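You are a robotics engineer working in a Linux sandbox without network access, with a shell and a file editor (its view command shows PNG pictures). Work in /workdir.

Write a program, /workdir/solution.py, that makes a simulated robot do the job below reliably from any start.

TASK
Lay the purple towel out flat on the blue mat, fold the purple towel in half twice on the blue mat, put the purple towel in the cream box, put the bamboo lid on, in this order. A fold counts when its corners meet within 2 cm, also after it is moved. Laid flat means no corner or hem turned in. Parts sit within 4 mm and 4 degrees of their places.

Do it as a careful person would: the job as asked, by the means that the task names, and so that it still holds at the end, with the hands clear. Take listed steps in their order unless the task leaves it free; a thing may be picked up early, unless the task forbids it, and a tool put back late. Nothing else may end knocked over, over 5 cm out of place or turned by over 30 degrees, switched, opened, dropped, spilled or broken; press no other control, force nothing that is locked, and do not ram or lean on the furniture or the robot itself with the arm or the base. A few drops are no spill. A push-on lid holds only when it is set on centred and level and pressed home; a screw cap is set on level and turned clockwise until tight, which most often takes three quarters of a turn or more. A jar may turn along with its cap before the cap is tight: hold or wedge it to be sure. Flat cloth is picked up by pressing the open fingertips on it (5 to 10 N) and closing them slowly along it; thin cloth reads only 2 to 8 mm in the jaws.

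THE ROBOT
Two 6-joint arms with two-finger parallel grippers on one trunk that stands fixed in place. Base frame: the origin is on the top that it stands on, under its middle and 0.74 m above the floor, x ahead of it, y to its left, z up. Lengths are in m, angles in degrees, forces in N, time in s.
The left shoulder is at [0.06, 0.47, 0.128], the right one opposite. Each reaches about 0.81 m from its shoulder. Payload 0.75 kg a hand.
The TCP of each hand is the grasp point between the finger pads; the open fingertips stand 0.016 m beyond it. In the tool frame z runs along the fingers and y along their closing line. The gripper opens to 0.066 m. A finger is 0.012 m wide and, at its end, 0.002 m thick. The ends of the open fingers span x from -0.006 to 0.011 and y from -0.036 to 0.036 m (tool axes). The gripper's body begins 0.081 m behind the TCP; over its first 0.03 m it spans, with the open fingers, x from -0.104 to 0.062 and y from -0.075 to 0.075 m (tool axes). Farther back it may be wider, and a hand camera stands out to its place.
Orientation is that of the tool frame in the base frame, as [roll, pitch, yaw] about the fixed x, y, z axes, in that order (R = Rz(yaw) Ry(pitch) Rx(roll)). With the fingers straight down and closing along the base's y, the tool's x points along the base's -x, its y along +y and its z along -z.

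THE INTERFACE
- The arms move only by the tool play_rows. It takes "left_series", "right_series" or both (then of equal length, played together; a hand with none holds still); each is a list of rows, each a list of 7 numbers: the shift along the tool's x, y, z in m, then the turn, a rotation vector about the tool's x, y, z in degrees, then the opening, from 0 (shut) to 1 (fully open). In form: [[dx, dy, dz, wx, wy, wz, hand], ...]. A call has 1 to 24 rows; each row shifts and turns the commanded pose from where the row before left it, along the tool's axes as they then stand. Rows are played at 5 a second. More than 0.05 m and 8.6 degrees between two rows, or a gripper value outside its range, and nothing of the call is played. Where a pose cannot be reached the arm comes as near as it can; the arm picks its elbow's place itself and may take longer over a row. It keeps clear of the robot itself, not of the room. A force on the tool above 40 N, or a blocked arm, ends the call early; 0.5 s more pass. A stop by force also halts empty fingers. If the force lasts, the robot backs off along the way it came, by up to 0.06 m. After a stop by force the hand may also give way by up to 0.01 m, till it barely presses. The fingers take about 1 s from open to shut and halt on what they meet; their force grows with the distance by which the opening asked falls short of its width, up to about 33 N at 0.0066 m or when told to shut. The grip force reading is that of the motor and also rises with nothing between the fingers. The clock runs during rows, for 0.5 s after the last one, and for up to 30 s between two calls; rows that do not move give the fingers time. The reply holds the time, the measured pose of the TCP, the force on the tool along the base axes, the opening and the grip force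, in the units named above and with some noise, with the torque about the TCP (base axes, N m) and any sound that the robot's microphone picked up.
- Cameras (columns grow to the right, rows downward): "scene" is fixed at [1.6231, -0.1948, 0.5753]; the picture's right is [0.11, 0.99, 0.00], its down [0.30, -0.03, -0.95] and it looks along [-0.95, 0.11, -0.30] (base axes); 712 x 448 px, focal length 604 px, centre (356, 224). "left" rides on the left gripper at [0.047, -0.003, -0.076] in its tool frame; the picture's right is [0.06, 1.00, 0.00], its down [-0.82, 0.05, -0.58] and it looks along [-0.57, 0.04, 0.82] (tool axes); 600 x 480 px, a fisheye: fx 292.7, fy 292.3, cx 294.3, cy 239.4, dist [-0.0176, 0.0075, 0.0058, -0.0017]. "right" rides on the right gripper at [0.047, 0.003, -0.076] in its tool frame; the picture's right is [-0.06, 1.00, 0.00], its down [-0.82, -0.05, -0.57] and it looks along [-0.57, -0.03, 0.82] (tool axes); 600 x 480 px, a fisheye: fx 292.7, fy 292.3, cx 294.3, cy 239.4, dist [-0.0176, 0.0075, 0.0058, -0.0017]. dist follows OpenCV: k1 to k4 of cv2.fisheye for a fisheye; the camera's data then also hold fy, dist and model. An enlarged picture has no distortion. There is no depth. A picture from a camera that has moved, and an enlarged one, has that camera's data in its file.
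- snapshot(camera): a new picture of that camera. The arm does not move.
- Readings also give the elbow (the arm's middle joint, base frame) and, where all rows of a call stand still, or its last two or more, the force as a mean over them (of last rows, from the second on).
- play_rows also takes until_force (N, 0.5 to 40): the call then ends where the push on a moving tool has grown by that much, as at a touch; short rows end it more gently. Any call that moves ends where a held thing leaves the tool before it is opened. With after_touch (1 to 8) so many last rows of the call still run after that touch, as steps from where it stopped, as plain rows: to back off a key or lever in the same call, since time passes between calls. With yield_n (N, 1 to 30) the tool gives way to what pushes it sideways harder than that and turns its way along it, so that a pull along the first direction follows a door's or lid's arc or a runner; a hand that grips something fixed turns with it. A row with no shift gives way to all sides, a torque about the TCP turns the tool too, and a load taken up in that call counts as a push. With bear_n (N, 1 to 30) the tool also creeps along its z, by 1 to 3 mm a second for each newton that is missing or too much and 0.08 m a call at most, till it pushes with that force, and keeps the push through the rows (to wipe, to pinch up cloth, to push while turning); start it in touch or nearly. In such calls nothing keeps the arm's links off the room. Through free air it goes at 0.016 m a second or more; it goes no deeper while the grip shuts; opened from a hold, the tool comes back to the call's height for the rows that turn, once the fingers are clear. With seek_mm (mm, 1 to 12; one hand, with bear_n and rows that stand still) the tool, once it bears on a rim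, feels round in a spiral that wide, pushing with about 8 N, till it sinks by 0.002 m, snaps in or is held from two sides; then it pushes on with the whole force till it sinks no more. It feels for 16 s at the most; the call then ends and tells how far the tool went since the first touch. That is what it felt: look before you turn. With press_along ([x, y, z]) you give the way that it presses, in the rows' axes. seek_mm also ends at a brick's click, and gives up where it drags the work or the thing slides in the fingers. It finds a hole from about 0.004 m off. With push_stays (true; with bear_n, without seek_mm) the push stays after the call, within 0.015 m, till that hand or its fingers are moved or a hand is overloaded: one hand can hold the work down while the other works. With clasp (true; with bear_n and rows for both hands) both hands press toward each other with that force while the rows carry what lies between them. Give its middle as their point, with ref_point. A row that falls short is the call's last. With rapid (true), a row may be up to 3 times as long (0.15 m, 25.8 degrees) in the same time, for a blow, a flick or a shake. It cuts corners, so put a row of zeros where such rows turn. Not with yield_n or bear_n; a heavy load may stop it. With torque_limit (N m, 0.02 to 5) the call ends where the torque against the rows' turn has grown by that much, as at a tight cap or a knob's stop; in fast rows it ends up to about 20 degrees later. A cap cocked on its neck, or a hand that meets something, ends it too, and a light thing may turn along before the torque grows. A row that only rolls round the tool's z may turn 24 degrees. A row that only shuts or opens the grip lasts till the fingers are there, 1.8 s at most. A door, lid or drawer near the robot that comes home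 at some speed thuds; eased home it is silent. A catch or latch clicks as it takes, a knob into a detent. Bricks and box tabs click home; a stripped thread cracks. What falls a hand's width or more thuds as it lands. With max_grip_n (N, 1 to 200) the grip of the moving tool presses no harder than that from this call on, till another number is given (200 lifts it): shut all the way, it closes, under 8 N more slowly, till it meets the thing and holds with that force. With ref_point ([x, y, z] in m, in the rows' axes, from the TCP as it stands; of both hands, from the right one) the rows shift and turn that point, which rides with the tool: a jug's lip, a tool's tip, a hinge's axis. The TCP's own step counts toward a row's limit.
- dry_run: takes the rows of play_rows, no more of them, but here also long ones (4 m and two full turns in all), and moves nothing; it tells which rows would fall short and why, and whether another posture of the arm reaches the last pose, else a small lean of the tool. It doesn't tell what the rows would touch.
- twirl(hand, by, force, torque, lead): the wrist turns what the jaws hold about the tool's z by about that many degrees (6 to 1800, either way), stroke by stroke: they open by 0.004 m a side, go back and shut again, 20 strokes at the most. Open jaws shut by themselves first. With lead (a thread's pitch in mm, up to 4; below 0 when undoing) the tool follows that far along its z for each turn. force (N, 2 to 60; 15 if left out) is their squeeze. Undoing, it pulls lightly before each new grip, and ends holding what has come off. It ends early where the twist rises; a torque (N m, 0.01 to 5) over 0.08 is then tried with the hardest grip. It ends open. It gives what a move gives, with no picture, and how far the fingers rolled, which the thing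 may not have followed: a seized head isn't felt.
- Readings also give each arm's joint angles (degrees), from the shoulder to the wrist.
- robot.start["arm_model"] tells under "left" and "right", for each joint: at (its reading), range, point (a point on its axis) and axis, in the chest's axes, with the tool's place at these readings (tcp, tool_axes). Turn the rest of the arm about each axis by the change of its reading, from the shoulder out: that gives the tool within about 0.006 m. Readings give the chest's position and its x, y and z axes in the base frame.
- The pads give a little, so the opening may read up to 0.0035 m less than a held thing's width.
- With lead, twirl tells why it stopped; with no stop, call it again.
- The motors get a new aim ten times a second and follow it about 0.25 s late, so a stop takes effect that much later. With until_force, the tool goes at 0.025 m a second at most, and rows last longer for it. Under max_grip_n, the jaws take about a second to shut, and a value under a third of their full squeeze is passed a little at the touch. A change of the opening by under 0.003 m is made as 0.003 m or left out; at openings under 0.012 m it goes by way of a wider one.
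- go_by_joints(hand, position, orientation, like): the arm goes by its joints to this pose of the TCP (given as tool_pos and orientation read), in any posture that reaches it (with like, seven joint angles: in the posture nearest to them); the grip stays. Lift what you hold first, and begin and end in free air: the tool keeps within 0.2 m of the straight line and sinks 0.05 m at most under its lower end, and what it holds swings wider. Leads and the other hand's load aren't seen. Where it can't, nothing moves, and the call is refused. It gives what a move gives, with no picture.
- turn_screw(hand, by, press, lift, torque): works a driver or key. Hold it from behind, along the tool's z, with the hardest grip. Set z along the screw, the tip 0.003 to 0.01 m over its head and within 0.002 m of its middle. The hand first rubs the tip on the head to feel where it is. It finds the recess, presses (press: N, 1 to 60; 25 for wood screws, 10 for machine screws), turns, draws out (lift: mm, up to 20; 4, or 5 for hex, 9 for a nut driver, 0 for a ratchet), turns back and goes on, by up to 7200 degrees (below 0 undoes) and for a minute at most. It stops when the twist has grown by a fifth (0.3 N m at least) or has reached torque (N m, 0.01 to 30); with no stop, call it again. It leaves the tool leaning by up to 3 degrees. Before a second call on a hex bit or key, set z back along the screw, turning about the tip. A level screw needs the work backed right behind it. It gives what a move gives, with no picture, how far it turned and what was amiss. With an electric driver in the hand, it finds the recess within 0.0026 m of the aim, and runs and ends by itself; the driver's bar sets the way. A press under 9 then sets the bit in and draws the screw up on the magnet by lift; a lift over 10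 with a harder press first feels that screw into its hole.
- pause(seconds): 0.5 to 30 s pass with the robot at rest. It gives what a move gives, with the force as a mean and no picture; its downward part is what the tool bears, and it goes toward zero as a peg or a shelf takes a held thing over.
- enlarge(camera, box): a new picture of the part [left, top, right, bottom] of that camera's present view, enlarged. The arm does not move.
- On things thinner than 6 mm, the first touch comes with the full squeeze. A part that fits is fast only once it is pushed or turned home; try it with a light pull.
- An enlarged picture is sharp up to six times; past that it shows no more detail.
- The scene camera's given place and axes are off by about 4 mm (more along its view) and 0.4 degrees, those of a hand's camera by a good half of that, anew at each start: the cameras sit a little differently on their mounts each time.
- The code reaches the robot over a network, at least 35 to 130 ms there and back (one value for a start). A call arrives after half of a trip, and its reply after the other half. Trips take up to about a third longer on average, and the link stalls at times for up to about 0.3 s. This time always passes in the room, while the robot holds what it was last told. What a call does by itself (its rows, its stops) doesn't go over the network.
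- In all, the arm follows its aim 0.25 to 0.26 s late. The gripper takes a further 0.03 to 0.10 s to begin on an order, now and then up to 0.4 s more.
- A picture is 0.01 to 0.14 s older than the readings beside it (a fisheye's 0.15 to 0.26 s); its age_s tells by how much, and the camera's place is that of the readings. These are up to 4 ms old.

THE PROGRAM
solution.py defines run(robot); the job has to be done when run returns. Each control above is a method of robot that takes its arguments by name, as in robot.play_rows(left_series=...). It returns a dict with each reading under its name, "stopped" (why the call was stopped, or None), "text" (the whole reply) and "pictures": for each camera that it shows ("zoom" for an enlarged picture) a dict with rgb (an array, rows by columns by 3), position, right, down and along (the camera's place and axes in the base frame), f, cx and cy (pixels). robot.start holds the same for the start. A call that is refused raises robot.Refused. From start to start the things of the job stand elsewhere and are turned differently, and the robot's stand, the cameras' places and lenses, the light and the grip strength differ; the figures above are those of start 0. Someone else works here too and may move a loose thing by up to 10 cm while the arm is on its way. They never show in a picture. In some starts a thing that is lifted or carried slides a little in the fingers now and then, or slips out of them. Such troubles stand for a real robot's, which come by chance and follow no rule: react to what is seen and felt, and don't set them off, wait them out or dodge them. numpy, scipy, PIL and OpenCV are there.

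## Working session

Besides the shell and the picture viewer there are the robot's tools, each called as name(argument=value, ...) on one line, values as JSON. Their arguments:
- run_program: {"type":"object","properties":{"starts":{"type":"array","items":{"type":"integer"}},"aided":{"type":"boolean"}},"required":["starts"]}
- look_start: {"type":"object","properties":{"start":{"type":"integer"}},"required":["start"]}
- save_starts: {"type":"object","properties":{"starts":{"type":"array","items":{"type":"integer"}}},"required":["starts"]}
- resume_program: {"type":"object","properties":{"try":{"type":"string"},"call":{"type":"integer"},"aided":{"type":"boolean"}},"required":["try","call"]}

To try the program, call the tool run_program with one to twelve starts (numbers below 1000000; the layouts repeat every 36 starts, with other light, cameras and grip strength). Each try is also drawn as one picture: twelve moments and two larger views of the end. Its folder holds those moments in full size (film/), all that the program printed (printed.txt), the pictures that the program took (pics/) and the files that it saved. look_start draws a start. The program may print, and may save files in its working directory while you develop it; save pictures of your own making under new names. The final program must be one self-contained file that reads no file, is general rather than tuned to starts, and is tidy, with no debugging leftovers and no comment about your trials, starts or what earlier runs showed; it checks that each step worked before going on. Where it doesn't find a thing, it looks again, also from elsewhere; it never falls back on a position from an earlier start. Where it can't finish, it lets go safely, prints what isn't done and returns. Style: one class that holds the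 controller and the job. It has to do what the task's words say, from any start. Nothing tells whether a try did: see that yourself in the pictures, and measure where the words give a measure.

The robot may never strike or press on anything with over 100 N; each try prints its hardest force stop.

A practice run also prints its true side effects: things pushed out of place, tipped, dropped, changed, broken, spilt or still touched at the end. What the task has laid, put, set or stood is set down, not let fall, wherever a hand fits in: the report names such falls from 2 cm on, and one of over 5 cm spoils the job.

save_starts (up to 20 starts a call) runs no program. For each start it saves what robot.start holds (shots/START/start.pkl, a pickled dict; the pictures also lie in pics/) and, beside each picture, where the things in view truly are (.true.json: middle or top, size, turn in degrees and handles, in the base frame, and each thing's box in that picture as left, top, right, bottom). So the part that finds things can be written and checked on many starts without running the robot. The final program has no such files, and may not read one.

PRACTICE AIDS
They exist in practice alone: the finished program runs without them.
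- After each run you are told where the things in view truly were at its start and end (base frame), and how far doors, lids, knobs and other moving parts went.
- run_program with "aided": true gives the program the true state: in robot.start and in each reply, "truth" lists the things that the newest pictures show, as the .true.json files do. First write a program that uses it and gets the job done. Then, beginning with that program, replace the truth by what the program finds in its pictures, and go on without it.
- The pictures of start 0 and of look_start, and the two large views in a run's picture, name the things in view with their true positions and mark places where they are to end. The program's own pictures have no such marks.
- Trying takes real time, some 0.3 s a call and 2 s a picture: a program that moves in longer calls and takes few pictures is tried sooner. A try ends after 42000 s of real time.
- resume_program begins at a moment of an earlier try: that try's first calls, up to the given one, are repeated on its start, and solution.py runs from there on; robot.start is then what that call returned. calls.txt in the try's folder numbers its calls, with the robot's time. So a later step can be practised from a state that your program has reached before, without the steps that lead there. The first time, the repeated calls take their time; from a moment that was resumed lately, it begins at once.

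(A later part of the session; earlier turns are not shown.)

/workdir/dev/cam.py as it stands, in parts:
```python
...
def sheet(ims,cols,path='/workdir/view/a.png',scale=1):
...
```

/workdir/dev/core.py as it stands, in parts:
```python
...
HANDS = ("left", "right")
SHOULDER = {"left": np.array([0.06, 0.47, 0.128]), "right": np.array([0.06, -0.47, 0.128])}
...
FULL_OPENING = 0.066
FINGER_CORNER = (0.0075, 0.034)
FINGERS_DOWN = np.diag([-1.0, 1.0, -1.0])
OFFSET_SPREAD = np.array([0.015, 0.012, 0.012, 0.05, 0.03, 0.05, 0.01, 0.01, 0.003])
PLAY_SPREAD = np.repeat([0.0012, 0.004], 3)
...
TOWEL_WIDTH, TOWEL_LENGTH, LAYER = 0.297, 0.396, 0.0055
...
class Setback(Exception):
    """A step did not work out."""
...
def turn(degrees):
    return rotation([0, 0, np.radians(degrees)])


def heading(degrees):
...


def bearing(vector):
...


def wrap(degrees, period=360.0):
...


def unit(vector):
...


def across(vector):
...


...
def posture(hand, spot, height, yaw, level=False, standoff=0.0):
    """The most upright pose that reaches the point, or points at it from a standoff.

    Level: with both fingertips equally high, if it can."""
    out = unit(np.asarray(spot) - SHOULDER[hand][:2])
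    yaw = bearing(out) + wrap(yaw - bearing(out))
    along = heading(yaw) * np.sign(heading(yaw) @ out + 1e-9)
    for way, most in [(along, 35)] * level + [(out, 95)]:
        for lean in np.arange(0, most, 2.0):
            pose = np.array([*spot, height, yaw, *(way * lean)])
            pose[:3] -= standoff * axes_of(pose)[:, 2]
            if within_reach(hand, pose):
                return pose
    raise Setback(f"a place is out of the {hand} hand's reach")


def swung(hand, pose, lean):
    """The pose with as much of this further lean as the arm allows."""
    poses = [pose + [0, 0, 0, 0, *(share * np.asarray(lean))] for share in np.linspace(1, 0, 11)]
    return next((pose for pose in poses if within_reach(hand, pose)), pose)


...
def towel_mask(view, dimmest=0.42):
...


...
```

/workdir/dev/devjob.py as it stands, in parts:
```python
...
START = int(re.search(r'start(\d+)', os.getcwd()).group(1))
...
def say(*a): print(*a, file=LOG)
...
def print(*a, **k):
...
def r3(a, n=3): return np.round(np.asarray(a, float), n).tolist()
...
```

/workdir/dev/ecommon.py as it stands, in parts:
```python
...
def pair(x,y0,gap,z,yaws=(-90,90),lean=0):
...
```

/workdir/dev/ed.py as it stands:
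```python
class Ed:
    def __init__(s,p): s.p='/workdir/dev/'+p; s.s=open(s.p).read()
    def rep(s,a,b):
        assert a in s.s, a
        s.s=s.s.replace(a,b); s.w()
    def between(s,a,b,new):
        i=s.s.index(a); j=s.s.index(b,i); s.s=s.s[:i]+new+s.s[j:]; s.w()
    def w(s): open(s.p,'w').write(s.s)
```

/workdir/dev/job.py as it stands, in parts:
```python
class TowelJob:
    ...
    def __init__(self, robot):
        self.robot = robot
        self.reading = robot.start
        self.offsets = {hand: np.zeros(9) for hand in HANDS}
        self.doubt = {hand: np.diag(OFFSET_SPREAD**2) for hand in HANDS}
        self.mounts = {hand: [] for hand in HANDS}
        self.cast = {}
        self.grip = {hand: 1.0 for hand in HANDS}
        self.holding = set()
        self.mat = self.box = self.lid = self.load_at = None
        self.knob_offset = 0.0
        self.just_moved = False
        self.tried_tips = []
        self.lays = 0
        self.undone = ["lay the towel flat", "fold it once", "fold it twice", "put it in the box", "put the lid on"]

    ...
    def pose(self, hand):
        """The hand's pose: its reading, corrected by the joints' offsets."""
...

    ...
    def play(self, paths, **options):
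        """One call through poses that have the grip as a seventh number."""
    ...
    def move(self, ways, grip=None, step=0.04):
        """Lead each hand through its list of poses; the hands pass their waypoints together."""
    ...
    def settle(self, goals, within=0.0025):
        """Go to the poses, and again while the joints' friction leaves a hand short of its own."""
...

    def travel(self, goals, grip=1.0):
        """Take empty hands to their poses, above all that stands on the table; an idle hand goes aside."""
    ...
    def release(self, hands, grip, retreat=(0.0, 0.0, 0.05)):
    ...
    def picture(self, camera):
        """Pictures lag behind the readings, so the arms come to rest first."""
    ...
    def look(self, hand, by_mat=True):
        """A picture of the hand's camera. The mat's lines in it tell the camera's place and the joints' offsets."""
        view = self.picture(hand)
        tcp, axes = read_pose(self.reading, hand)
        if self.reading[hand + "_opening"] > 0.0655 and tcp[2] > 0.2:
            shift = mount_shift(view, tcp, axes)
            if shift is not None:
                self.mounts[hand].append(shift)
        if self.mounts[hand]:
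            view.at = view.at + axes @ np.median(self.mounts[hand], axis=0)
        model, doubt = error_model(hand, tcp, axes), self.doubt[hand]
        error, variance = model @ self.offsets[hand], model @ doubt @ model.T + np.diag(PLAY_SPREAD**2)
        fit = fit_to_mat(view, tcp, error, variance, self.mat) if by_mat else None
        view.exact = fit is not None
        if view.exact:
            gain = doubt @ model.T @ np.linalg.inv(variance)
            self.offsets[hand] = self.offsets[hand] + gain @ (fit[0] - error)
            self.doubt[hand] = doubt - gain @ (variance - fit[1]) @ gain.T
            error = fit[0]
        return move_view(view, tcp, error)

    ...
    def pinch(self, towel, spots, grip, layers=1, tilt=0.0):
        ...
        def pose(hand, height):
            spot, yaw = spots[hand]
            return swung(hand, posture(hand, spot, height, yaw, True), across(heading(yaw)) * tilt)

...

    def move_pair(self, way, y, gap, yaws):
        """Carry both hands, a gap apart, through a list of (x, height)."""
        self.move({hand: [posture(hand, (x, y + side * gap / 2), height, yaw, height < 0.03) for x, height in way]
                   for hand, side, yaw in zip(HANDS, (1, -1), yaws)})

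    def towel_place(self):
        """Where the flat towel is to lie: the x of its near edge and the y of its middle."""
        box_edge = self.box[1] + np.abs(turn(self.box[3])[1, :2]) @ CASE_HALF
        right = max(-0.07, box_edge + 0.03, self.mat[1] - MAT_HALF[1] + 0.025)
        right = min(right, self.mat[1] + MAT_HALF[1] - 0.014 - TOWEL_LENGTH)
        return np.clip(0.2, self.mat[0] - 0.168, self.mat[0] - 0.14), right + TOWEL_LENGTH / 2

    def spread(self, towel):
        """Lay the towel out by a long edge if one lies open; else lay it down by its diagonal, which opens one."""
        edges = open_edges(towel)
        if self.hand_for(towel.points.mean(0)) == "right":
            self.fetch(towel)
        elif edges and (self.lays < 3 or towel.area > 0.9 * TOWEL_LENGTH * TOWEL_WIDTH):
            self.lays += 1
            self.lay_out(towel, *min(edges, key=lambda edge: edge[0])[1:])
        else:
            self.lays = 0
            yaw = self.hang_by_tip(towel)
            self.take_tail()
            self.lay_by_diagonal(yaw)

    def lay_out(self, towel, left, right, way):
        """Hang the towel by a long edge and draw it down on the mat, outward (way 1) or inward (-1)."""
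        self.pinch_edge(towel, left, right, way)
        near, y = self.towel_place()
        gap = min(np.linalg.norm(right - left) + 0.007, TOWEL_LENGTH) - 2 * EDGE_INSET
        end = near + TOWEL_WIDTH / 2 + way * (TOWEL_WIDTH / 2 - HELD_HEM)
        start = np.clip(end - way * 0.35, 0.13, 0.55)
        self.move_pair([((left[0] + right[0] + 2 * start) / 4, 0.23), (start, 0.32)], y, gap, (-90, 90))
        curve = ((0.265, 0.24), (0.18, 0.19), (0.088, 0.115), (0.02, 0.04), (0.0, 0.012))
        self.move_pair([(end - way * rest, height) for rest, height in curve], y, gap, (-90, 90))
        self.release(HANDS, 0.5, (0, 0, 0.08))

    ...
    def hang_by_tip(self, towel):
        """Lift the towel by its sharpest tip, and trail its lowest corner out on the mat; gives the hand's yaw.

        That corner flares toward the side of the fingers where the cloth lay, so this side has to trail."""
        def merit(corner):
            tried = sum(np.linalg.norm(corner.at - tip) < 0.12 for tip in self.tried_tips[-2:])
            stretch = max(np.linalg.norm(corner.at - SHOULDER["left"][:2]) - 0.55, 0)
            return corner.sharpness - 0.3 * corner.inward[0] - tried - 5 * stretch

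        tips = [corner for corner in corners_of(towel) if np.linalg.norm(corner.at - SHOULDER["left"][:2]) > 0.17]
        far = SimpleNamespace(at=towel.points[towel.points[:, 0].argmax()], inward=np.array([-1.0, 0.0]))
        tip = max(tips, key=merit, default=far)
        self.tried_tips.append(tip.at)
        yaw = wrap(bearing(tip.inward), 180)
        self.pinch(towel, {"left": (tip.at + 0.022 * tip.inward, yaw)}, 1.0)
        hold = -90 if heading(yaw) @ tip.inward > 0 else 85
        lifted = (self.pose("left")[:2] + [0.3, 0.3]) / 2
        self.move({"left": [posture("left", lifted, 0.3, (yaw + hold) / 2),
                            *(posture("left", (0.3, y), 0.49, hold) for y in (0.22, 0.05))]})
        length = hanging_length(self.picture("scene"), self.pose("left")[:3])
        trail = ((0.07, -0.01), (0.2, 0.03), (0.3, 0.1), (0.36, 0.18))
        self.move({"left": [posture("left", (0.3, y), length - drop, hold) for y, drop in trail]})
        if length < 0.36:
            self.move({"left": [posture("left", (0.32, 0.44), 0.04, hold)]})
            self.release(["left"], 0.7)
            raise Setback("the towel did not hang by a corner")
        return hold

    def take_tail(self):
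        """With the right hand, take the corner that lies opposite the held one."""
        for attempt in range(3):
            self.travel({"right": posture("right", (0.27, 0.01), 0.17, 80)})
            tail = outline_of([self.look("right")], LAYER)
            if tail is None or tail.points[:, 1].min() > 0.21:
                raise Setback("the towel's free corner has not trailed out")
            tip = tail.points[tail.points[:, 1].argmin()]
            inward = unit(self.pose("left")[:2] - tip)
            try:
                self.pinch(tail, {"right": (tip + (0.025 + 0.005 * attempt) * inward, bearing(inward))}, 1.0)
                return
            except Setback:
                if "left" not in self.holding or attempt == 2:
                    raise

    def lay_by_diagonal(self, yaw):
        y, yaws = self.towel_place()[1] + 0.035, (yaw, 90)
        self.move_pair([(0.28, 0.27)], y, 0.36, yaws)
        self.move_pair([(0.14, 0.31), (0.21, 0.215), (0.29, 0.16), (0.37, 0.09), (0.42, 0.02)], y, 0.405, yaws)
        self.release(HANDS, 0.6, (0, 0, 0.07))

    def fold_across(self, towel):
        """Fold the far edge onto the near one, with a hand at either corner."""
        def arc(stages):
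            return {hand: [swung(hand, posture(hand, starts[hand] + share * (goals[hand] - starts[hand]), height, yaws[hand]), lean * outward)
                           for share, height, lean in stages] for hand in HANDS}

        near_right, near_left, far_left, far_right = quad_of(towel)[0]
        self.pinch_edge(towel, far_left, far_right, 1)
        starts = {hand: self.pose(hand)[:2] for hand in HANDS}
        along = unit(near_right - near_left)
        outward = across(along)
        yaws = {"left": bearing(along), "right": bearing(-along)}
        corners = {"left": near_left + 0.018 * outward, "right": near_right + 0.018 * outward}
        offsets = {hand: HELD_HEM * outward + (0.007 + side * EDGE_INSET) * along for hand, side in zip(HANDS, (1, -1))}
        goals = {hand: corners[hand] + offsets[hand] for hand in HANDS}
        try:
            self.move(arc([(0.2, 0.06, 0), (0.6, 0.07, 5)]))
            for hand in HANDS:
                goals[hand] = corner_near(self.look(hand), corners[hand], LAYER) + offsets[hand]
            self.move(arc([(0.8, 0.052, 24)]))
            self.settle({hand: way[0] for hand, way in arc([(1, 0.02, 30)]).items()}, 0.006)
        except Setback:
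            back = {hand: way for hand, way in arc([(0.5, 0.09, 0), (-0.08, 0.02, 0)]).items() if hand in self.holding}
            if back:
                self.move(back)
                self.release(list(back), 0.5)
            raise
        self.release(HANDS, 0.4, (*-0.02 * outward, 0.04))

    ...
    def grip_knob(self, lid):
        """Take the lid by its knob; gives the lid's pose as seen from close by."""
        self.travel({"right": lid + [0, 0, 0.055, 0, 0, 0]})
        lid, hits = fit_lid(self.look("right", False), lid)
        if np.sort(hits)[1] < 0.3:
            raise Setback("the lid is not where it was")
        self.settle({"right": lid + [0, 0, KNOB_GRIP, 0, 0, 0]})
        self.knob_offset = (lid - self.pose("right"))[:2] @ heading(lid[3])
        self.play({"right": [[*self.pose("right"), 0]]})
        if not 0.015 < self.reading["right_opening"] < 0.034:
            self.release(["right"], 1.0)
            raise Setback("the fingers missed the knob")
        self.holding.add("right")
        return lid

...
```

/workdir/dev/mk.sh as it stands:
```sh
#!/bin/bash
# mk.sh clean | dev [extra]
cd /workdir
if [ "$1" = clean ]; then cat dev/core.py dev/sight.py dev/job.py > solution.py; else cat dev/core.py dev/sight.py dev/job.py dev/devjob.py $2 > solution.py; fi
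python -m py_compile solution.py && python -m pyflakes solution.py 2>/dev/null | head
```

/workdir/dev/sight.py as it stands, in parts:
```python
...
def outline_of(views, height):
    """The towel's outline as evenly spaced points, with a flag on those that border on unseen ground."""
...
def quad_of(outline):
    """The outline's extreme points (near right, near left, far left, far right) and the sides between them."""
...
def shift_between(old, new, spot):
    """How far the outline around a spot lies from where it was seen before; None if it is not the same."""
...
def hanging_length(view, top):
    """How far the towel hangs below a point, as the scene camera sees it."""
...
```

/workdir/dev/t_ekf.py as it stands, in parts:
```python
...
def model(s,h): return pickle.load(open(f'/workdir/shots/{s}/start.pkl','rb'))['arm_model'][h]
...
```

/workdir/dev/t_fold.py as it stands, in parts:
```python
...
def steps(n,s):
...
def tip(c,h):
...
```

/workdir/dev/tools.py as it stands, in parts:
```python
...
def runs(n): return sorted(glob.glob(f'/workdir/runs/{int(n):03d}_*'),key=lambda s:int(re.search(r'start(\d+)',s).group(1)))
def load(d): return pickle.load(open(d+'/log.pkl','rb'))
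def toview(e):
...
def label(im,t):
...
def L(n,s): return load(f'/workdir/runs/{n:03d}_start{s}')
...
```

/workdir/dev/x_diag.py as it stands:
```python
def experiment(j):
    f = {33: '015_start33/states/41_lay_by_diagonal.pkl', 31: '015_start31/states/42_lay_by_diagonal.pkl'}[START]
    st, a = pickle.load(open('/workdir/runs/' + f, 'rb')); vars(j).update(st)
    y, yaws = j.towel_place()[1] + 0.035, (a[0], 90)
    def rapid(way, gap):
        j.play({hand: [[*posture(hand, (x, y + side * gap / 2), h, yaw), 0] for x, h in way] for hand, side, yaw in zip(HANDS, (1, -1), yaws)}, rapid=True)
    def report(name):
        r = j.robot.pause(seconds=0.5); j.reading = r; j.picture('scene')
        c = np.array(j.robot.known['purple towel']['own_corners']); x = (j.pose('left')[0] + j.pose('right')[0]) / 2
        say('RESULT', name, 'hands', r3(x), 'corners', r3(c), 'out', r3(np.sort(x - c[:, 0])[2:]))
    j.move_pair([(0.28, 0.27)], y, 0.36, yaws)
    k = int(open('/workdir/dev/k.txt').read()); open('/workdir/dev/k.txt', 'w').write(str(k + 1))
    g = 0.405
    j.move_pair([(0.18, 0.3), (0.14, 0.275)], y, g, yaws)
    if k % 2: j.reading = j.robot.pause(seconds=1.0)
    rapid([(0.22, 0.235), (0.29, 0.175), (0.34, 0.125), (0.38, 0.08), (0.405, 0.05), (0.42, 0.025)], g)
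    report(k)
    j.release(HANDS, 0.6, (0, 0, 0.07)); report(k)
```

View /workdir/view/a.png

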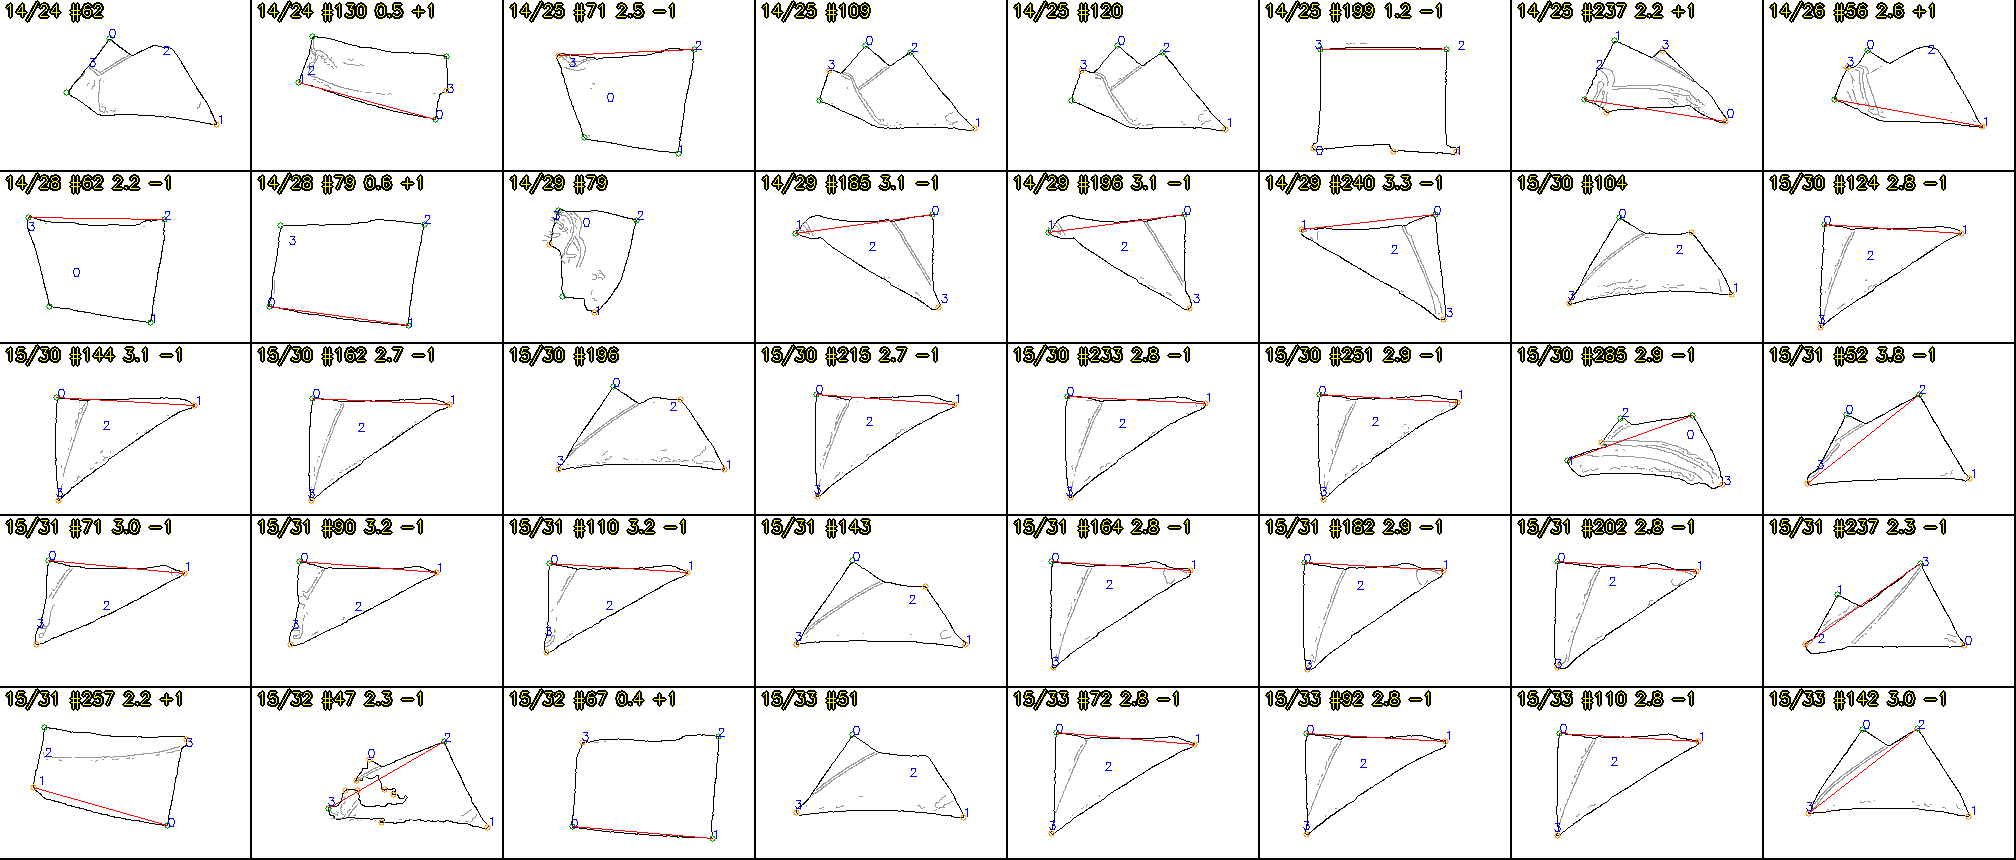

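```bash
cd /workdir; python - <<'EOF'
import sys; sys.path.insert(0,'/workdir/dev')
from ed import Ed
e=Ed('job.py')
e.rep("        self.lays = 0\n        self.undone","        self.area_before = 0.0\n        self.undone")
e.rep('''        elif edges and (self.lays < 3 or towel.area > 0.9 * TOWEL_LENGTH * TOWEL_WIDTH):
            self.lays += 1
''','''        elif edges and towel.area > min(1.05 * self.area_before, 0.85 * TOWEL_LENGTH * TOWEL_WIDTH):
            self.area_before = towel.area
''')
e.rep("            self.lays = 0\n","            self.area_before = 0.0\n")
e.between("    def lay_by_diagonal(","    def fold_across(",'''    def lay_by_diagonal(self, yaw):
        """Lay the doubled towel down with a brisk start, so that both hanging corners trail."""
        y, yaws = self.towel_place()[1] + 0.035, (yaw, 90)
        self.move(self.pair([(0.28, 0.27)], y, 0.36, yaws))
        self.move(self.pair([(0.18, 0.3), (0.14, 0.275)], y, 0.405, yaws))
        sweep = ((0.22, 0.235), (0.28, 0.18), (0.32, 0.13), (0.35, 0.09), (0.375, 0.06), (0.4, 0.04), (0.42, 0.025), (0.435, 0.02))
        self.play({hand: [[*pose, 0] for pose in way] for hand, way in self.pair(sweep, y, 0.405, yaws).items()}, rapid=True)
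        self.release(HANDS, 0.6, (0, 0, 0.07))

''')
e.between("    def move_pair(","    def towel_place(",'''    def pair(self, way, y, gap, yaws=(-90, 90)):
        """Poses for both hands, a gap apart, along a list of (x, height)."""
        return {hand: [posture(hand, (x, y + side * gap / 2), height, yaw, height < 0.015) for x, height in way]
                for hand, side, yaw in zip(HANDS, (1, -1), yaws)}

''')
e.rep("self.move_pair([((left[0] + right[0] + 2 * start) / 4, 0.23), (start, 0.32)], y, gap, (-90, 90))","self.move(self.pair([((left[0] + right[0] + 2 * start) / 4, 0.23), (start, 0.32)], y, gap))")
e.rep("self.move_pair([(end - way * rest, height) for rest, height in curve], y, gap, (-90, 90))","self.move(self.pair([(end - way * rest, height) for rest, height in curve], y, gap))")
e.between("        lifted = (self.pose(\"left\")","        return hold",'''        lifted = (self.pose("left")[:2] + [0.3, 0.3]) / 2
        self.move({"left": [posture("left", lifted, 0.3, (yaw + hold) / 2),
                            *(posture("left", (0.27, y), 0.49, hold) for y in (0.22, 0.13, 0.04))]})
        length = hanging_length(self.picture("scene"), self.pose("left")[:3])
        if length < 0.36:
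            self.move({"left": [posture("left", (0.29, y), height, hold) for y, height in ((0.1, 0.4), (0.16, 0.3), (0.42, 0.04))]})
            self.release(["left"], 0.7)
            raise Setback("the towel did not hang by a corner")
        trail = ((0.07, -0.02), (0.13, 0.005), (0.2, 0.04), (0.28, 0.11), (0.34, 0.18))
        self.move({"left": [posture("left", (0.27, y), length - drop, hold) for y, drop in trail]})
''')
e.rep('''(tip + (0.025 + 0.005 * attempt) * inward, bearing(inward))}''','''(tip + (0.025 + 0.005 * attempt) * inward, yaw)}''')
e.rep('''            inward = unit(self.pose("left")[:2] - tip)
''','''            inward, out = unit(self.pose("left")[:2] - tip), bearing(tip - SHOULDER["right"][:2])
            yaw = np.clip(bearing(inward), out - 20, out + 20)
''')
e.rep('posture("right", (0.27, 0.01), 0.17, 80)','posture("right", (0.25, -0.01), 0.17, 80)')
EOF
python - <<'EOF'
exec(open('/workdir/dev/t_fold.py').read().split("if __name__")[0])
for s in (31,32,33):
    V,C=L(15,s); last=None; S=steps(15,s)
    for i,c in enumerate(C):
        t=[t for t in c[2].get('truth') or [] if t['name']=='cream box' and 'centre' in t]
        if t:
            p=np.array(t[0]['centre'][:2])
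            if last is not None and np.linalg.norm(p-last)>.0015: print(s,i+1,[n for n,a in S if a<=i][-1],last,p,C[i][0],(tip(C[i],'right')*1000).round() if 'right_tool_pos' in c[2] else '',c[2].get('right_orientation'))
            last=p
V,C=L(15,32)
ims=[]
for i in (29,34):
    v=toview(V[i]); m=towel_mask(v); im=v.rgb.copy(); cv2.drawContours(im,cv2.findContours(m.astype(np.uint8),cv2.RETR_LIST,cv2.CHAIN_APPROX_NONE)[0],-1,(255,0,0),1); ims.append(im[:260])
sheet(ims,2)
EOF
python dev/t_fold.py 15 fold_across; python dev/t_fold.py 15 fold_along;  python dev/t_fold.py 15 put_in_box; grep -h -A1 PROGRESS runs/015_start3[123]/log.txt | grep -B1 -E "open (1.0|0.9)" | cut -c1-250
```

```text
31 208 hang_by_tip [ 0.279 -0.221] [ 0.279 -0.225] play_rows [ 279. -362.  236.] [-173.8, -1.0, -158.8]
31 209 hang_by_tip [ 0.279 -0.225] [ 0.279 -0.227] play_rows [ 278. -362.  236.] [-173.8, -1.1, -158.8]
32 56 lay_out [ 0.329 -0.162] [ 0.345 -0.154] play_rows [428.  31.  17.] [-179.3, 31.0, -62.4]
33 257 work_in [ 0.287 -0.227] [ 0.289 -0.228] play_rows [ 300. -224.   62.] [-178.3, 3.9, 167.6]
-- 15 31 fold_across 295
296 l[467, 308, 62] o46.6 r[482, -56, 59] o45.8 [[485 329 3] [502 -69 3] [211 -75 3] [193 314 3]]
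-- 15 32 fold_across 86
87 l[489, 337, 70] o45.9 r[486, -11, 74] o45.6 [[508 -32 3] [507 361 4] [216 362 16] [214 -32 13]]
91 l[488, 342, 18] o45.9 r[492, -13, 18] o45.6 [[508 -32 3] [507 361 4] [216 362 16] [214 -32 13]]
92 l[489, 343, 6] o45.9 r[498, -11, 9] o45.6 [[508 -32 3] [507 361 4] [216 362 16] [214 -32 13]]
93 l[491, 343, 2] o4.2 r[499, -1, 7] o3.9 [[502 -19 2] [493 359 4] [232 363 15] [236 -32 12]]
94 l[482, 346, 28] o3.9 r[493, -12, 19] o3.9 [[495 -29 14] [485 362 30] [232 362 16] [235 -32 12]]
95 l[361, 342, 73] o3.9 r[358, -14, 70] o3.9 [[360 -33 74] [363 358 74] [232 362 16] [235 -32 12]]
99 l[303, 339, 56] o3.9 r[309, -17, 53] o3.9 [[309 -37 59] [305 356 57] [232 362 16] [235 -32 12]]
100 l[259, 337, 22] o3.9 r[263, -21, 24] o3.6 [[262 -41 30] [261 354 23] [232 362 16] [231 -32 12]]
101 l[258, 337, 21] o26.7 r[263, -23, 22] o26.7 [[252 -37 40] [246 345 43] [232 362 16] [232 -32 13]]
102 l[236, 343, 54] o26.7 r[247, -30, 55] o26.7 [[237 -39 23] [228 353 17] [230 364 10] [232 -32 13]]
-- 15 33 fold_across 162
163 l[476, 304, 66] o46.1 r[469, -57, 60] o46.6 [[484 -76 3] [490 321 5] [195 319 3] [193 -72 3]]
167 l[474, 303, 16] o46.1 r[472, -56, 14] o46.6 [[484 -76 3] [490 321 5] [195 319 3] [193 -72 3]]
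168 l[473, 305, 13] o46.1 r[474, -53, 17] o46.6 [[484 -76 3] [490 321 5] [195 319 3] [193 -72 3]]
169 l[477, 304, 16] o46.1 r[474, -53, 16] o46.6 [[484 -76 3] [490 321 5] [195 319 3] [193 -72 3]]
170 l[482, 302, 13] o46.1 r[470, -53, 10] o46.6 [[484 -76 3] [490 321 5] [195 319 3] [193 -72 3]]
171 l[482, 302, 3] o4.3 r[472, -47, 6] o5.0 [[477 -68 7] [484 319 3] [216 326 3] [207 -72 3]]
172 l[472, 305, 29] o4.1 r[470, -54, 22] o4.7 [[473 -75 21] [473 323 30] [216 326 3] [206 -72 3]]
173 l[343, 299, 74] o4.1 r[341, -54, 71] o4.7 [[344 -75 73] [345 317 75] [216 326 3] [206 -72 3]]
177 l[297, 301, 53] o4.1 r[287, -57, 53] o4.5 [[289 -77 55] [298 318 54] [216 326 3] [206 -72 3]]
178 l[249, 299, 23] o4.1 r[240, -60, 27] o4.5 [[241 -79 29] [250 317 25] [216 326 3] [204 -72 3]]
179 l[248, 300, 20] o4.1 r[241, -61, 23] o4.5 [[243 -81 25] [249 318 21] [216 326 3] [204 -72 3]]
180 l[247, 301, 19] o26.1 r[242, -63, 23] o26.5 [[235 -74 44] [229 311 39] [216 326 3] [204 -72 3]]
181 l[228, 306, 52] o26.1 r[222, -69, 48] o26.5 [[210 -80 17] [217 317 16] [215 326 3] [204 -72 3]]
-- 15 33 fold_along 187
188 l[278, 305, 67] o46.1 r[266, -361, 233] o46.1 [[210 -80 18] [217 317 16] [215 326 3] [204 -72 3]]
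191 l[278, 311, 24] o46.1 [[210 -80 18] [217 317 16] [215 326 3] [204 -72 3]]
192 l[279, 311, 7] o46.1 [[210 -80 18] [217 317 16] [215 326 3] [204 -72 3]]
193 l[280, 308, 4] o6.5 [[209 -64 18] [226 319 35] [229 340 3] [203 -56 3]]
194 l[272, 316, 39] o6.1 [[211 -53 18] [214 315 70] [218 344 40] [205 -45 3]]
195 l[281, 315, 45] o5.9 [[210 -50 18] [223 313 74] [229 345 46] [204 -42 3]]
196 l[280, 115, 122] o5.9 [[210 -50 18] [224 93 147] [233 149 129] [203 -41 3]]
199 l[269, 11, 46] o5.9 [[210 -50 18] [211 -8 71] [216 38 56] [203 -41 3]]
200 l[271, -13, 29] o6.1 [[209 -53 17] [214 -35 52] [216 11 41] [204 -45 3]]
201 l[272, -14, 29] o26.1 [[210 -54 17] [213 -39 49] [211 -27 56] [204 -46 3]]
202 l[273, -33, 79] o26.1 [[208 -54 9] [210 -55 15] [208 -48 24] [204 -46 3]]
-- 15 33 put_in_box 209
210 l[293, 422, 254] o66.1 r[268, -219, 309] o66.1 [[208 -54 9] [210 -55 15] [208 -48 24] [204 -46 3]]
214 r[268, -29, 74] o66.1 [[208 -54 9] [210 -55 15] [208 -48 24] [204 -46 3]]
217 r[269, -25, 46] o66.1 [[208 -54 9] [210 -55 15] [208 -48 24] [204 -46 3]]
218 r[270, -26, 34] o66.1 [[208 -54 9] [210 -55 15] [208 -48 24] [204 -46 3]]
219 r[271, -27, 14] o66.1 [[208 -54 9] [210 -55 15] [208 -48 24] [204 -46 3]]
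220 r[272, -21, 9] o15.5 [[225 -61 29] [232 -62 32] [216 -40 55] [228 -60 5]]
221 r[268, -33, 39] o9.5 [[217 -68 59] [224 -71 62] [209 -34 88] [226 -70 38]]
222 r[270, 31, 248] o9.4 [[216 -4 257] [223 -6 259] [207 34 288] [249 -16 240]]
223 r[359, -237, 185] o9.4 [[356 -177 208] [347 -183 212] [389 -185 227] [322 -200 185]]
226 r[285, -222, 89] o9.2 [[281 -160 111] [272 -167 115] [319 -170 130] [248 -183 93]]
229 r[264, -214, 46] o9.2 [[258 -153 70] [249 -160 75] [294 -161 89] [231 -176 61]]
230 r[263, -215, 44] o26.3 [[257 -156 76] [257 -163 88] [293 -163 92] [232 -157 47]]
231 r[256, -219, 93] o26.3 [[216 -141 14] [204 -146 22] [213 -143 33] [182 -163 16]]
232 r[266, -218, 315] o66.1 [[217 -139 17] [205 -146 20] [213 -143 37] [182 -163 16]]
  PROGRESS (-1,) -> -1 quad [[0.224, -0.1], [0.199, 0.291], [0.486, 0.308], [0.498, -0.075]] sides [0.392, 0.287, 0.383, 0.275] area 0.1135 unseen 0 creases 55 flaws [0.3, 0.9, 0.6, 0.4]
  TRUTH corners [[0.483, 0.31, 0.006], [0.485, -0.076, 0.003], [0.217, -0.102, 0.003], [0.188, 0.292, 0.003]] open 0.99
--
  PROGRESS (-1,) -> 0 quad [[0.22, -0.072], [0.203, 0.314], [0.485, 0.324], [0.505, -0.066]] sides [0.387, 0.282, 0.391, 0.286] area 0.1136 unseen 0 creases 0 flaws [0.4, 0.6, 0.5, 0.7]
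  TRUTH corners [[0.485, 0.329, 0.003], [0.502, -0.069, 0.003], [0.211, -0.075, 0.003], [0.193, 0.314, 0.003]] open 1.0
--
  PROGRESS (-1,) -> -1 quad [[0.233, 0.021], [0.217, 0.399], [0.5, 0.38], [0.469, -0.007]] sides [0.379, 0.284, 0.388, 0.238] area 0.1036 unseen 0 creases 15 flaws [1.8, 0.3, 0.4, 0.4]
  TRUTH corners [[0.475, -0.051, 0.003], [0.507, 0.346, 0.003], [0.22, 0.362, 0.016], [0.233, -0.019, 0.003]] open 0.92
--
  PROGRESS (-1,) -> 0 quad [[0.211, 0.009], [0.213, 0.401], [0.497, 0.396], [0.5, 0.009]] sides [0.392, 0.284, 0.387, 0.289] area 0.1139 unseen 0 creases 1 flaws [0.5, 0.5, 0.6, 0.2]
  TRUTH corners [[0.508, -0.032, 0.003], [0.507, 0.361, 0.004], [0.216, 0.362, 0.016], [0.214, -0.032, 0.013]] open 1.0
--
  PROGRESS (-1,) -> 0 quad [[0.207, -0.063], [0.21, 0.323], [0.497, 0.323], [0.493, -0.068]] sides [0.387, 0.286, 0.39, 0.286] area 0.1134 unseen 0 creases 0 flaws [0.6, 0.6, 0.4, 0.6]
  TRUTH corners [[0.484, -0.076, 0.003], [0.49, 0.321, 0.005], [0.195, 0.319, 0.003], [0.193, -0.072, 0.003]] open 1.0
```

View /workdir/view/a.png

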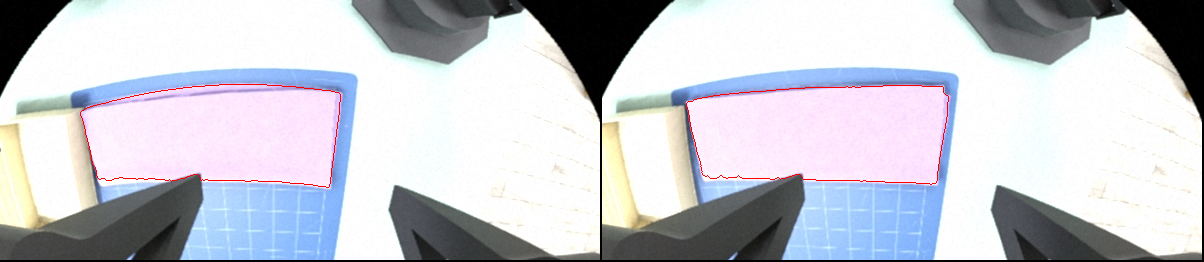

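```bash
cd /workdir; python - <<'EOF'
import sys; sys.path.insert(0,'/workdir/dev')
from ed import Ed
e=Ed('job.py')
e.rep("        self.mounts = {hand","        self.mat_doubt = np.diag([0.025, 0.025, 0, 0, 0, 0])**2\n        self.mounts = {hand")
e.rep("model @ doubt @ model.T + np.diag(PLAY_SPREAD**2)","model @ doubt @ model.T + np.diag(PLAY_SPREAD**2) + self.mat_doubt")
e.rep("""            error = fit[0]
""","""            mat_error = self.mat_doubt @ np.linalg.solve(variance, fit[0] - error)
            self.mat[:2] -= mat_error[:2]
            error, self.mat_doubt = fit[0] - mat_error, np.zeros((6, 6))
""")
e.rep("""            inward, out = unit(self.pose("left")[:2] - tip), bearing(tip - SHOULDER["right"][:2])
            yaw = np.clip(bearing(inward), out - 20, out + 20)
""","""            inward = unit(self.pose("left")[:2] - tip)
""")
e.rep("* inward, yaw)}, 1.0)\n                return","* inward, bearing(inward))}, 1.0)\n                return")
e.rep("posture(hand, spot, height, yaw, True), across","posture(hand, spot, height, level_yaw(hand, spot, yaw), True), across")
e=Ed('core.py')
e.rep("[(along, 35)] * level","[(along, MOST_LEAN + 1)] * level")
e.rep("FINGERS_DOWN =","MOST_LEAN = 26\nFINGERS_DOWN =")
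e.rep('''def swung(''','''def level_yaw(hand, spot, yaw):
    """The yaw nearest to this one at which both fingertips get down on the spot without much lean."""
    out = np.asarray(spot) - SHOULDER[hand][:2]
    for trial in np.linspace(yaw, yaw + wrap(bearing(out) - yaw, 180), 16):
        if abs(posture(hand, spot, 0.01, trial, True)[4:] @ across(heading(trial))) < 1:
            break
    return trial


def swung(''')
EOF
cat > dev/x_stack.py <<'EOF'

import json
def experiment(j):
    k = int(open('/workdir/dev/k.txt').read()); open('/workdir/dev/k.txt', 'w').write(str(k + 1))
    P = json.load(open('/workdir/dev/variants.json')); P = P['base'] | P['list'][k]
    f = sorted(__import__('glob').glob(f'/workdir/runs/{P["run"][str(START)]:03d}_start{START}/states/*_put_in_box.pkl'))[0]
    st, a = pickle.load(open(f, 'rb')); vars(j).update(st); j.mat_doubt = np.zeros((6, 6)); towel = a[0]
    def report(name, look=True):
        if look: j.look('right', False)
        c = np.array(j.robot.known['purple towel']['own_corners'])
        say('RESULT', k, name, 'o', round(j.reading['right_opening'] * 1000, 1), 'tip', r3(j.pose('right')[:3] * 1000, 0), str((c * 1000).round().astype(int).tolist()).replace(', ', ' '))
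        return c
    exec(open('/workdir/dev/x_stack_body.py').read(), globals() | locals())
EOF
cat > dev/x_stack_body.py <<'EOF'
near_right, near_left, far_left, far_right = quad = quad_of(towel)[0]
inward = unit(near_left + far_left - near_right - far_right); side = -across(inward)
yaw = bearing(inward) - 90
w, t = P['w'], P['t']
def at(outer, z, t, w):
    """pose with the outer fingertip at this place"""
    return np.array([*(outer + w / 2 * np.cos(np.radians(t)) * inward), z + w / 2 * np.sin(np.radians(t)), yaw, *(t * inward)])
outer = near_right + P['inset'] * unit(far_right - near_right) - P['out'] * inward
g = w / FULL_OPENING
j.travel({'right': at(outer, 0.06, t, w)}, g)
near = outline_of([j.look('right')], 0.022); outer = outer + shift_between(towel, near, outer)
j.settle({'right': at(outer, 0.02, t, w)}, 0.003)
j.move({'right': [at(outer, 0.003, t, w)]})
report('down', False)
if P['mode'] == 'bear':
    j.play({'right': [[*j.pose('right'), row] for row in [g] * 6 + [0]]}, bear_n=P['f'])
else:
    j.play({'right': [[*j.pose('right'), g]] * 6}, bear_n=P['f'])
    report('pressed', False)
    now = j.pose('right'); z0 = now[2] - w / 2 * np.sin(np.radians(t))
    rows = []
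    for s in np.linspace(0, 1, 9)[1:]:
        ww = w + s * (0.012 - w)
        rows.append([*at(outer + s * P['slide'] * inward, z0 - 0.001 + max(s - P['late'], 0) / (1 - P['late']) * P['rise'], t + s * (P['t2'] - t), ww), ww / FULL_OPENING])
    j.play({'right': rows + [[*rows[-1][:6], 0]]})
j.holding.add('right')
report('pinched')
spot = j.pose('right')[:2]; tl = P['carry']
def held(p, z, yaw, tl): return swung('right', posture('right', p, z, yaw), across(heading(yaw)) * tl)
j.move({'right': [held(spot + a * inward, z, yaw, tl) for a, z in ((0.0, 0.04), (0.02, 0.08), (0.07, 0.16), (0.05, 0.25))]}, grip=0)
report('lifted')
way = heading(j.box[3]); lat = (0.071 - P['inset']) * 0.55
j.move({'right': [held(j.box[:2] + lat * across(way) + a * way, z, j.box[3] - 90, tl) for a, z in P['stages']]})
report('low')
j.release(['right'], P['open'], (*P['back'] * way, 0.06))
j.travel({'right': posture('right', j.box[:2] - 0.06 * way, 0.17, j.box[3])})
c = report('end')
b = [x for x in j.robot.truth if x['name'] == 'cream box' and 'centre' in x][0]
loc = (c[:, :2] - b['centre'][:2]) @ turn(j.box[3])[:2, :2]
say('FINAL', k, {a: b for a, b in P.items() if a not in ('run',) and a in json.load(open('/workdir/dev/variants.json'))['list'][k]}, str(np.c_[loc * 1000, c[:, 2] * 1000].round().astype(int).tolist()).replace(', ', ' '), 'spread', round(1000 * np.linalg.norm(loc[:, None] - loc, axis=-1).max()), 'top', j.robot.known['purple towel']['top_z'])
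EOF
cat > dev/variants.json <<'EOF'
{"base":{"run":{"33":15},"w":0.066,"t":12,"inset":0.06,"out":0.012,"f":6,"mode":"bear","carry":0,"open":0.4,"back":-0.005,"slide":0.02,"rise":0.0,"late":0.3,"t2":12,
"stages":[[0.075,0.25],[0.075,0.18],[0.052,0.148],[-0.002,0.09],[-0.027,0.037]]},
"list":[{"w":0.046,"t":20,"out":0.006,"inset":0.07},
{"w":0.056,"t":16,"out":0.008,"inset":0.115},
{"w":0.056,"t":16,"out":0.008,"inset":0.03},
{"mode":"rows","w":0.06,"t":16,"t2":40,"out":0.006,"slide":0.025,"rise":0.008,"carry":30}]}
EOF
echo 0 > dev/k.txt; dev/mk.sh dev dev/x_stack.py
```

```text
(no output)
```

resume_program(try="015_start33", call=209, aided=true)

```text
start 33: the program ran to its end; ended at 334 s after 21 calls; force stops 0; side effects: none; picture: runs/019_start33/film.png
truly, at the start (base frame, m): purple towel middle [0.358, 0.42, 0.024], its own corners [[0.348, 0.339, 0.003], [0.463, 0.429, 0.009], [0.256, 0.478, 0.003], [0.38, 0.326, 0.042]], 23% lying open; blue mat top [0.335, 0.105, 0.0], turned 90.0 degrees; cream box top [0.287, -0.227, 0.005], turned 76.0 degrees; cream box middle [0.287, -0.227, 0.028], turned 76.0 degrees; bamboo lid middle [0.305, -0.472, 0.017], turned 90.0 degrees
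truly, at the end (base frame, m): purple towel middle [0.302, -0.158, 0.027], its own corners [[0.22, -0.071, 0.003], [0.236, -0.152, 0.008], [0.234, -0.151, 0.034], [0.219, -0.043, 0.006]], 31% lying open; blue mat top [0.335, 0.105, 0.0], turned 90.0 degrees; cream box top [0.287, -0.227, 0.005], turned 76.0 degrees; cream box middle [0.287, -0.227, 0.028], turned 76.0 degrees; bamboo lid middle [0.305, -0.472, 0.017], turned 90.0 degrees
```

```bash
cd /workdir; grep -hE "RESULT|FINAL|Error|REFUSED|reach" runs/019*/log.txt | cut -c1-260
```

```text
RESULT 0 down o 45.9 tip [291.0, -27.0, 15.0] [[209 -55 9] [213 -56 14] [209 -48 23] [204 -47 3]]
RESULT 0 pinched o 7.6 tip [292.0, -25.0, 13.0] [[213 -58 10] [225 -64 16] [215 -56 32] [207 -50 3]]
RESULT 0 lifted o 6.3 tip [295.0, 30.0, 224.0] [[211 -68 13] [261 -20 184] [213 9 235] [205 -59 3]]
RESULT 0 low o 6.3 tip [268.0, -212.0, 45.0] [[220 -71 3] [257 -152 23] [259 -146 71] [219 -44 7]]
RESULT 0 end o 66.1 tip [237.0, -210.0, 170.0] [[220 -71 3] [236 -152 8] [234 -151 34] [219 -43 6]]
FINAL 0 {'w': 0.046, 't': 20, 'inset': 0.07, 'out': 0.006} [[-103 135 3] [-68 60 8] [-70 61 34] [-111 162 6]] spread 110 top 0.069
```

```bash
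cd /workdir; python - <<'EOF'
import json
P=json.load(open('dev/variants.json'))
P['list']=[{"t":21},{"t":21,"out":0.028},{"w":0.05,"t":30,"out":0.008},{"t":21,"inset":0.11}]
json.dump(P,open('dev/variants.json','w'))
EOF
echo 0 > dev/k.txt
cat > dev/t_st.py <<'EOF'
exec(open('/workdir/dev/tools.py').read())
ims=[]
for n in sys.argv[1:]:
    V,C=load(runs(n)[0]); 
    for l in open(runs(n)[0]+'/log.txt'):
        if re.search('RESULT|FINAL|Error|REFUSED',l): print(l.strip()[:200])
    for e in V[1:4]: ims.append(label(cv2.resize(e['rgb'][30:330,130:480],(350,300)),n))
    ims.append(cv2.resize(V[-1]['rgb'][0:400,70:537],(350,300),interpolation=cv2.INTER_AREA))
sheet(ims,4)
EOF
```

```text
(no output)
```

resume_program(try="015_start33", call=209, aided=true)

```text
start 33: the program ran to its end; ended at 335 s after 22 calls; force stops 0; side effects: none; picture: runs/020_start33/film.png
truly, at the start (base frame, m): purple towel middle [0.358, 0.42, 0.024], its own corners [[0.348, 0.339, 0.003], [0.463, 0.429, 0.009], [0.256, 0.478, 0.003], [0.38, 0.326, 0.042]], 23% lying open; blue mat top [0.335, 0.105, 0.0], turned 90.0 degrees; cream box top [0.287, -0.227, 0.005], turned 76.0 degrees; cream box middle [0.287, -0.227, 0.028], turned 76.0 degrees; bamboo lid middle [0.305, -0.472, 0.017], turned 90.0 degrees
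truly, at the end (base frame, m): purple towel middle [0.311, -0.236, 0.023], its own corners [[0.242, -0.141, 0.008], [0.233, -0.142, 0.013], [0.24, -0.139, 0.02], [0.315, -0.155, 0.008]], 25% lying open; blue mat top [0.335, 0.105, 0.0], turned 90.0 degrees; cream box top [0.287, -0.227, 0.005], turned 76.0 degrees; cream box middle [0.287, -0.227, 0.028], turned 76.0 degrees; bamboo lid middle [0.305, -0.472, 0.017], turned 90.0 degrees
```

resume_program(try="015_start33", call=209, aided=true)

```text
start 33: the program ran to its end; ended at 334 s after 21 calls; force stops 0; side effects: none; picture: runs/021_start33/film.png
truly, at the start (base frame, m): purple towel middle [0.358, 0.42, 0.024], its own corners [[0.348, 0.339, 0.003], [0.463, 0.429, 0.009], [0.256, 0.478, 0.003], [0.38, 0.326, 0.042]], 23% lying open; blue mat top [0.335, 0.105, 0.0], turned 90.0 degrees; cream box top [0.287, -0.227, 0.005], turned 76.0 degrees; cream box middle [0.287, -0.227, 0.028], turned 76.0 degrees; bamboo lid middle [0.305, -0.472, 0.017], turned 90.0 degrees
truly, at the end (base frame, m): purple towel middle [0.305, -0.145, 0.026], its own corners [[0.215, -0.073, 0.003], [0.249, -0.154, 0.039], [0.243, -0.161, 0.051], [0.207, -0.048, 0.005]], 30% lying open; blue mat top [0.335, 0.105, 0.0], turned 90.0 degrees; cream box top [0.286, -0.227, 0.005], turned 76.0 degrees; cream box middle [0.286, -0.227, 0.028], turned 76.0 degrees; bamboo lid middle [0.305, -0.472, 0.017], turned 90.0 degrees
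```

resume_program(try="015_start33", call=209, aided=true)

```text
start 33: the program ran to its end; ended at 334 s after 21 calls; force stops 0; side effects: none; picture: runs/022_start33/film.png
truly, at the start (base frame, m): purple towel middle [0.358, 0.42, 0.024], its own corners [[0.348, 0.339, 0.003], [0.463, 0.429, 0.009], [0.256, 0.478, 0.003], [0.38, 0.326, 0.042]], 23% lying open; blue mat top [0.335, 0.105, 0.0], turned 90.0 degrees; cream box top [0.287, -0.227, 0.005], turned 76.0 degrees; cream box middle [0.287, -0.227, 0.028], turned 76.0 degrees; bamboo lid middle [0.305, -0.472, 0.017], turned 90.0 degrees
truly, at the end (base frame, m): purple towel middle [0.316, -0.24, 0.024], its own corners [[0.252, -0.147, 0.008], [0.232, -0.152, 0.008], [0.239, -0.149, 0.019], [0.315, -0.296, 0.008]], 23% lying open; blue mat top [0.335, 0.105, 0.0], turned 90.0 degrees; cream box top [0.287, -0.227, 0.005], turned 76.0 degrees; cream box middle [0.287, -0.227, 0.028], turned 76.0 degrees; bamboo lid middle [0.305, -0.472, 0.017], turned 90.0 degrees
```

resume_program(try="015_start33", call=209, aided=true)

```text
start 33: the program ran to its end; ended at 336 s after 22 calls; force stops 0; side effects: none; picture: runs/023_start33/film.png
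truly, at the start (base frame, m): purple towel middle [0.358, 0.42, 0.024], its own corners [[0.348, 0.339, 0.003], [0.463, 0.429, 0.009], [0.256, 0.478, 0.003], [0.38, 0.326, 0.042]], 23% lying open; blue mat top [0.335, 0.105, 0.0], turned 90.0 degrees; cream box top [0.287, -0.227, 0.005], turned 76.0 degrees; cream box middle [0.287, -0.227, 0.028], turned 76.0 degrees; bamboo lid middle [0.305, -0.472, 0.017], turned 90.0 degrees
truly, at the end (base frame, m): purple towel middle [0.288, -0.24, 0.022], its own corners [[0.24, -0.143, 0.008], [0.243, -0.134, 0.012], [0.249, -0.131, 0.018], [0.168, -0.22, 0.01]], 25% lying open; blue mat top [0.335, 0.105, 0.0], turned 90.0 degrees; cream box top [0.287, -0.227, 0.005], turned 76.0 degrees; cream box middle [0.287, -0.227, 0.028], turned 76.0 degrees; bamboo lid middle [0.305, -0.472, 0.017], turned 90.0 degrees
```

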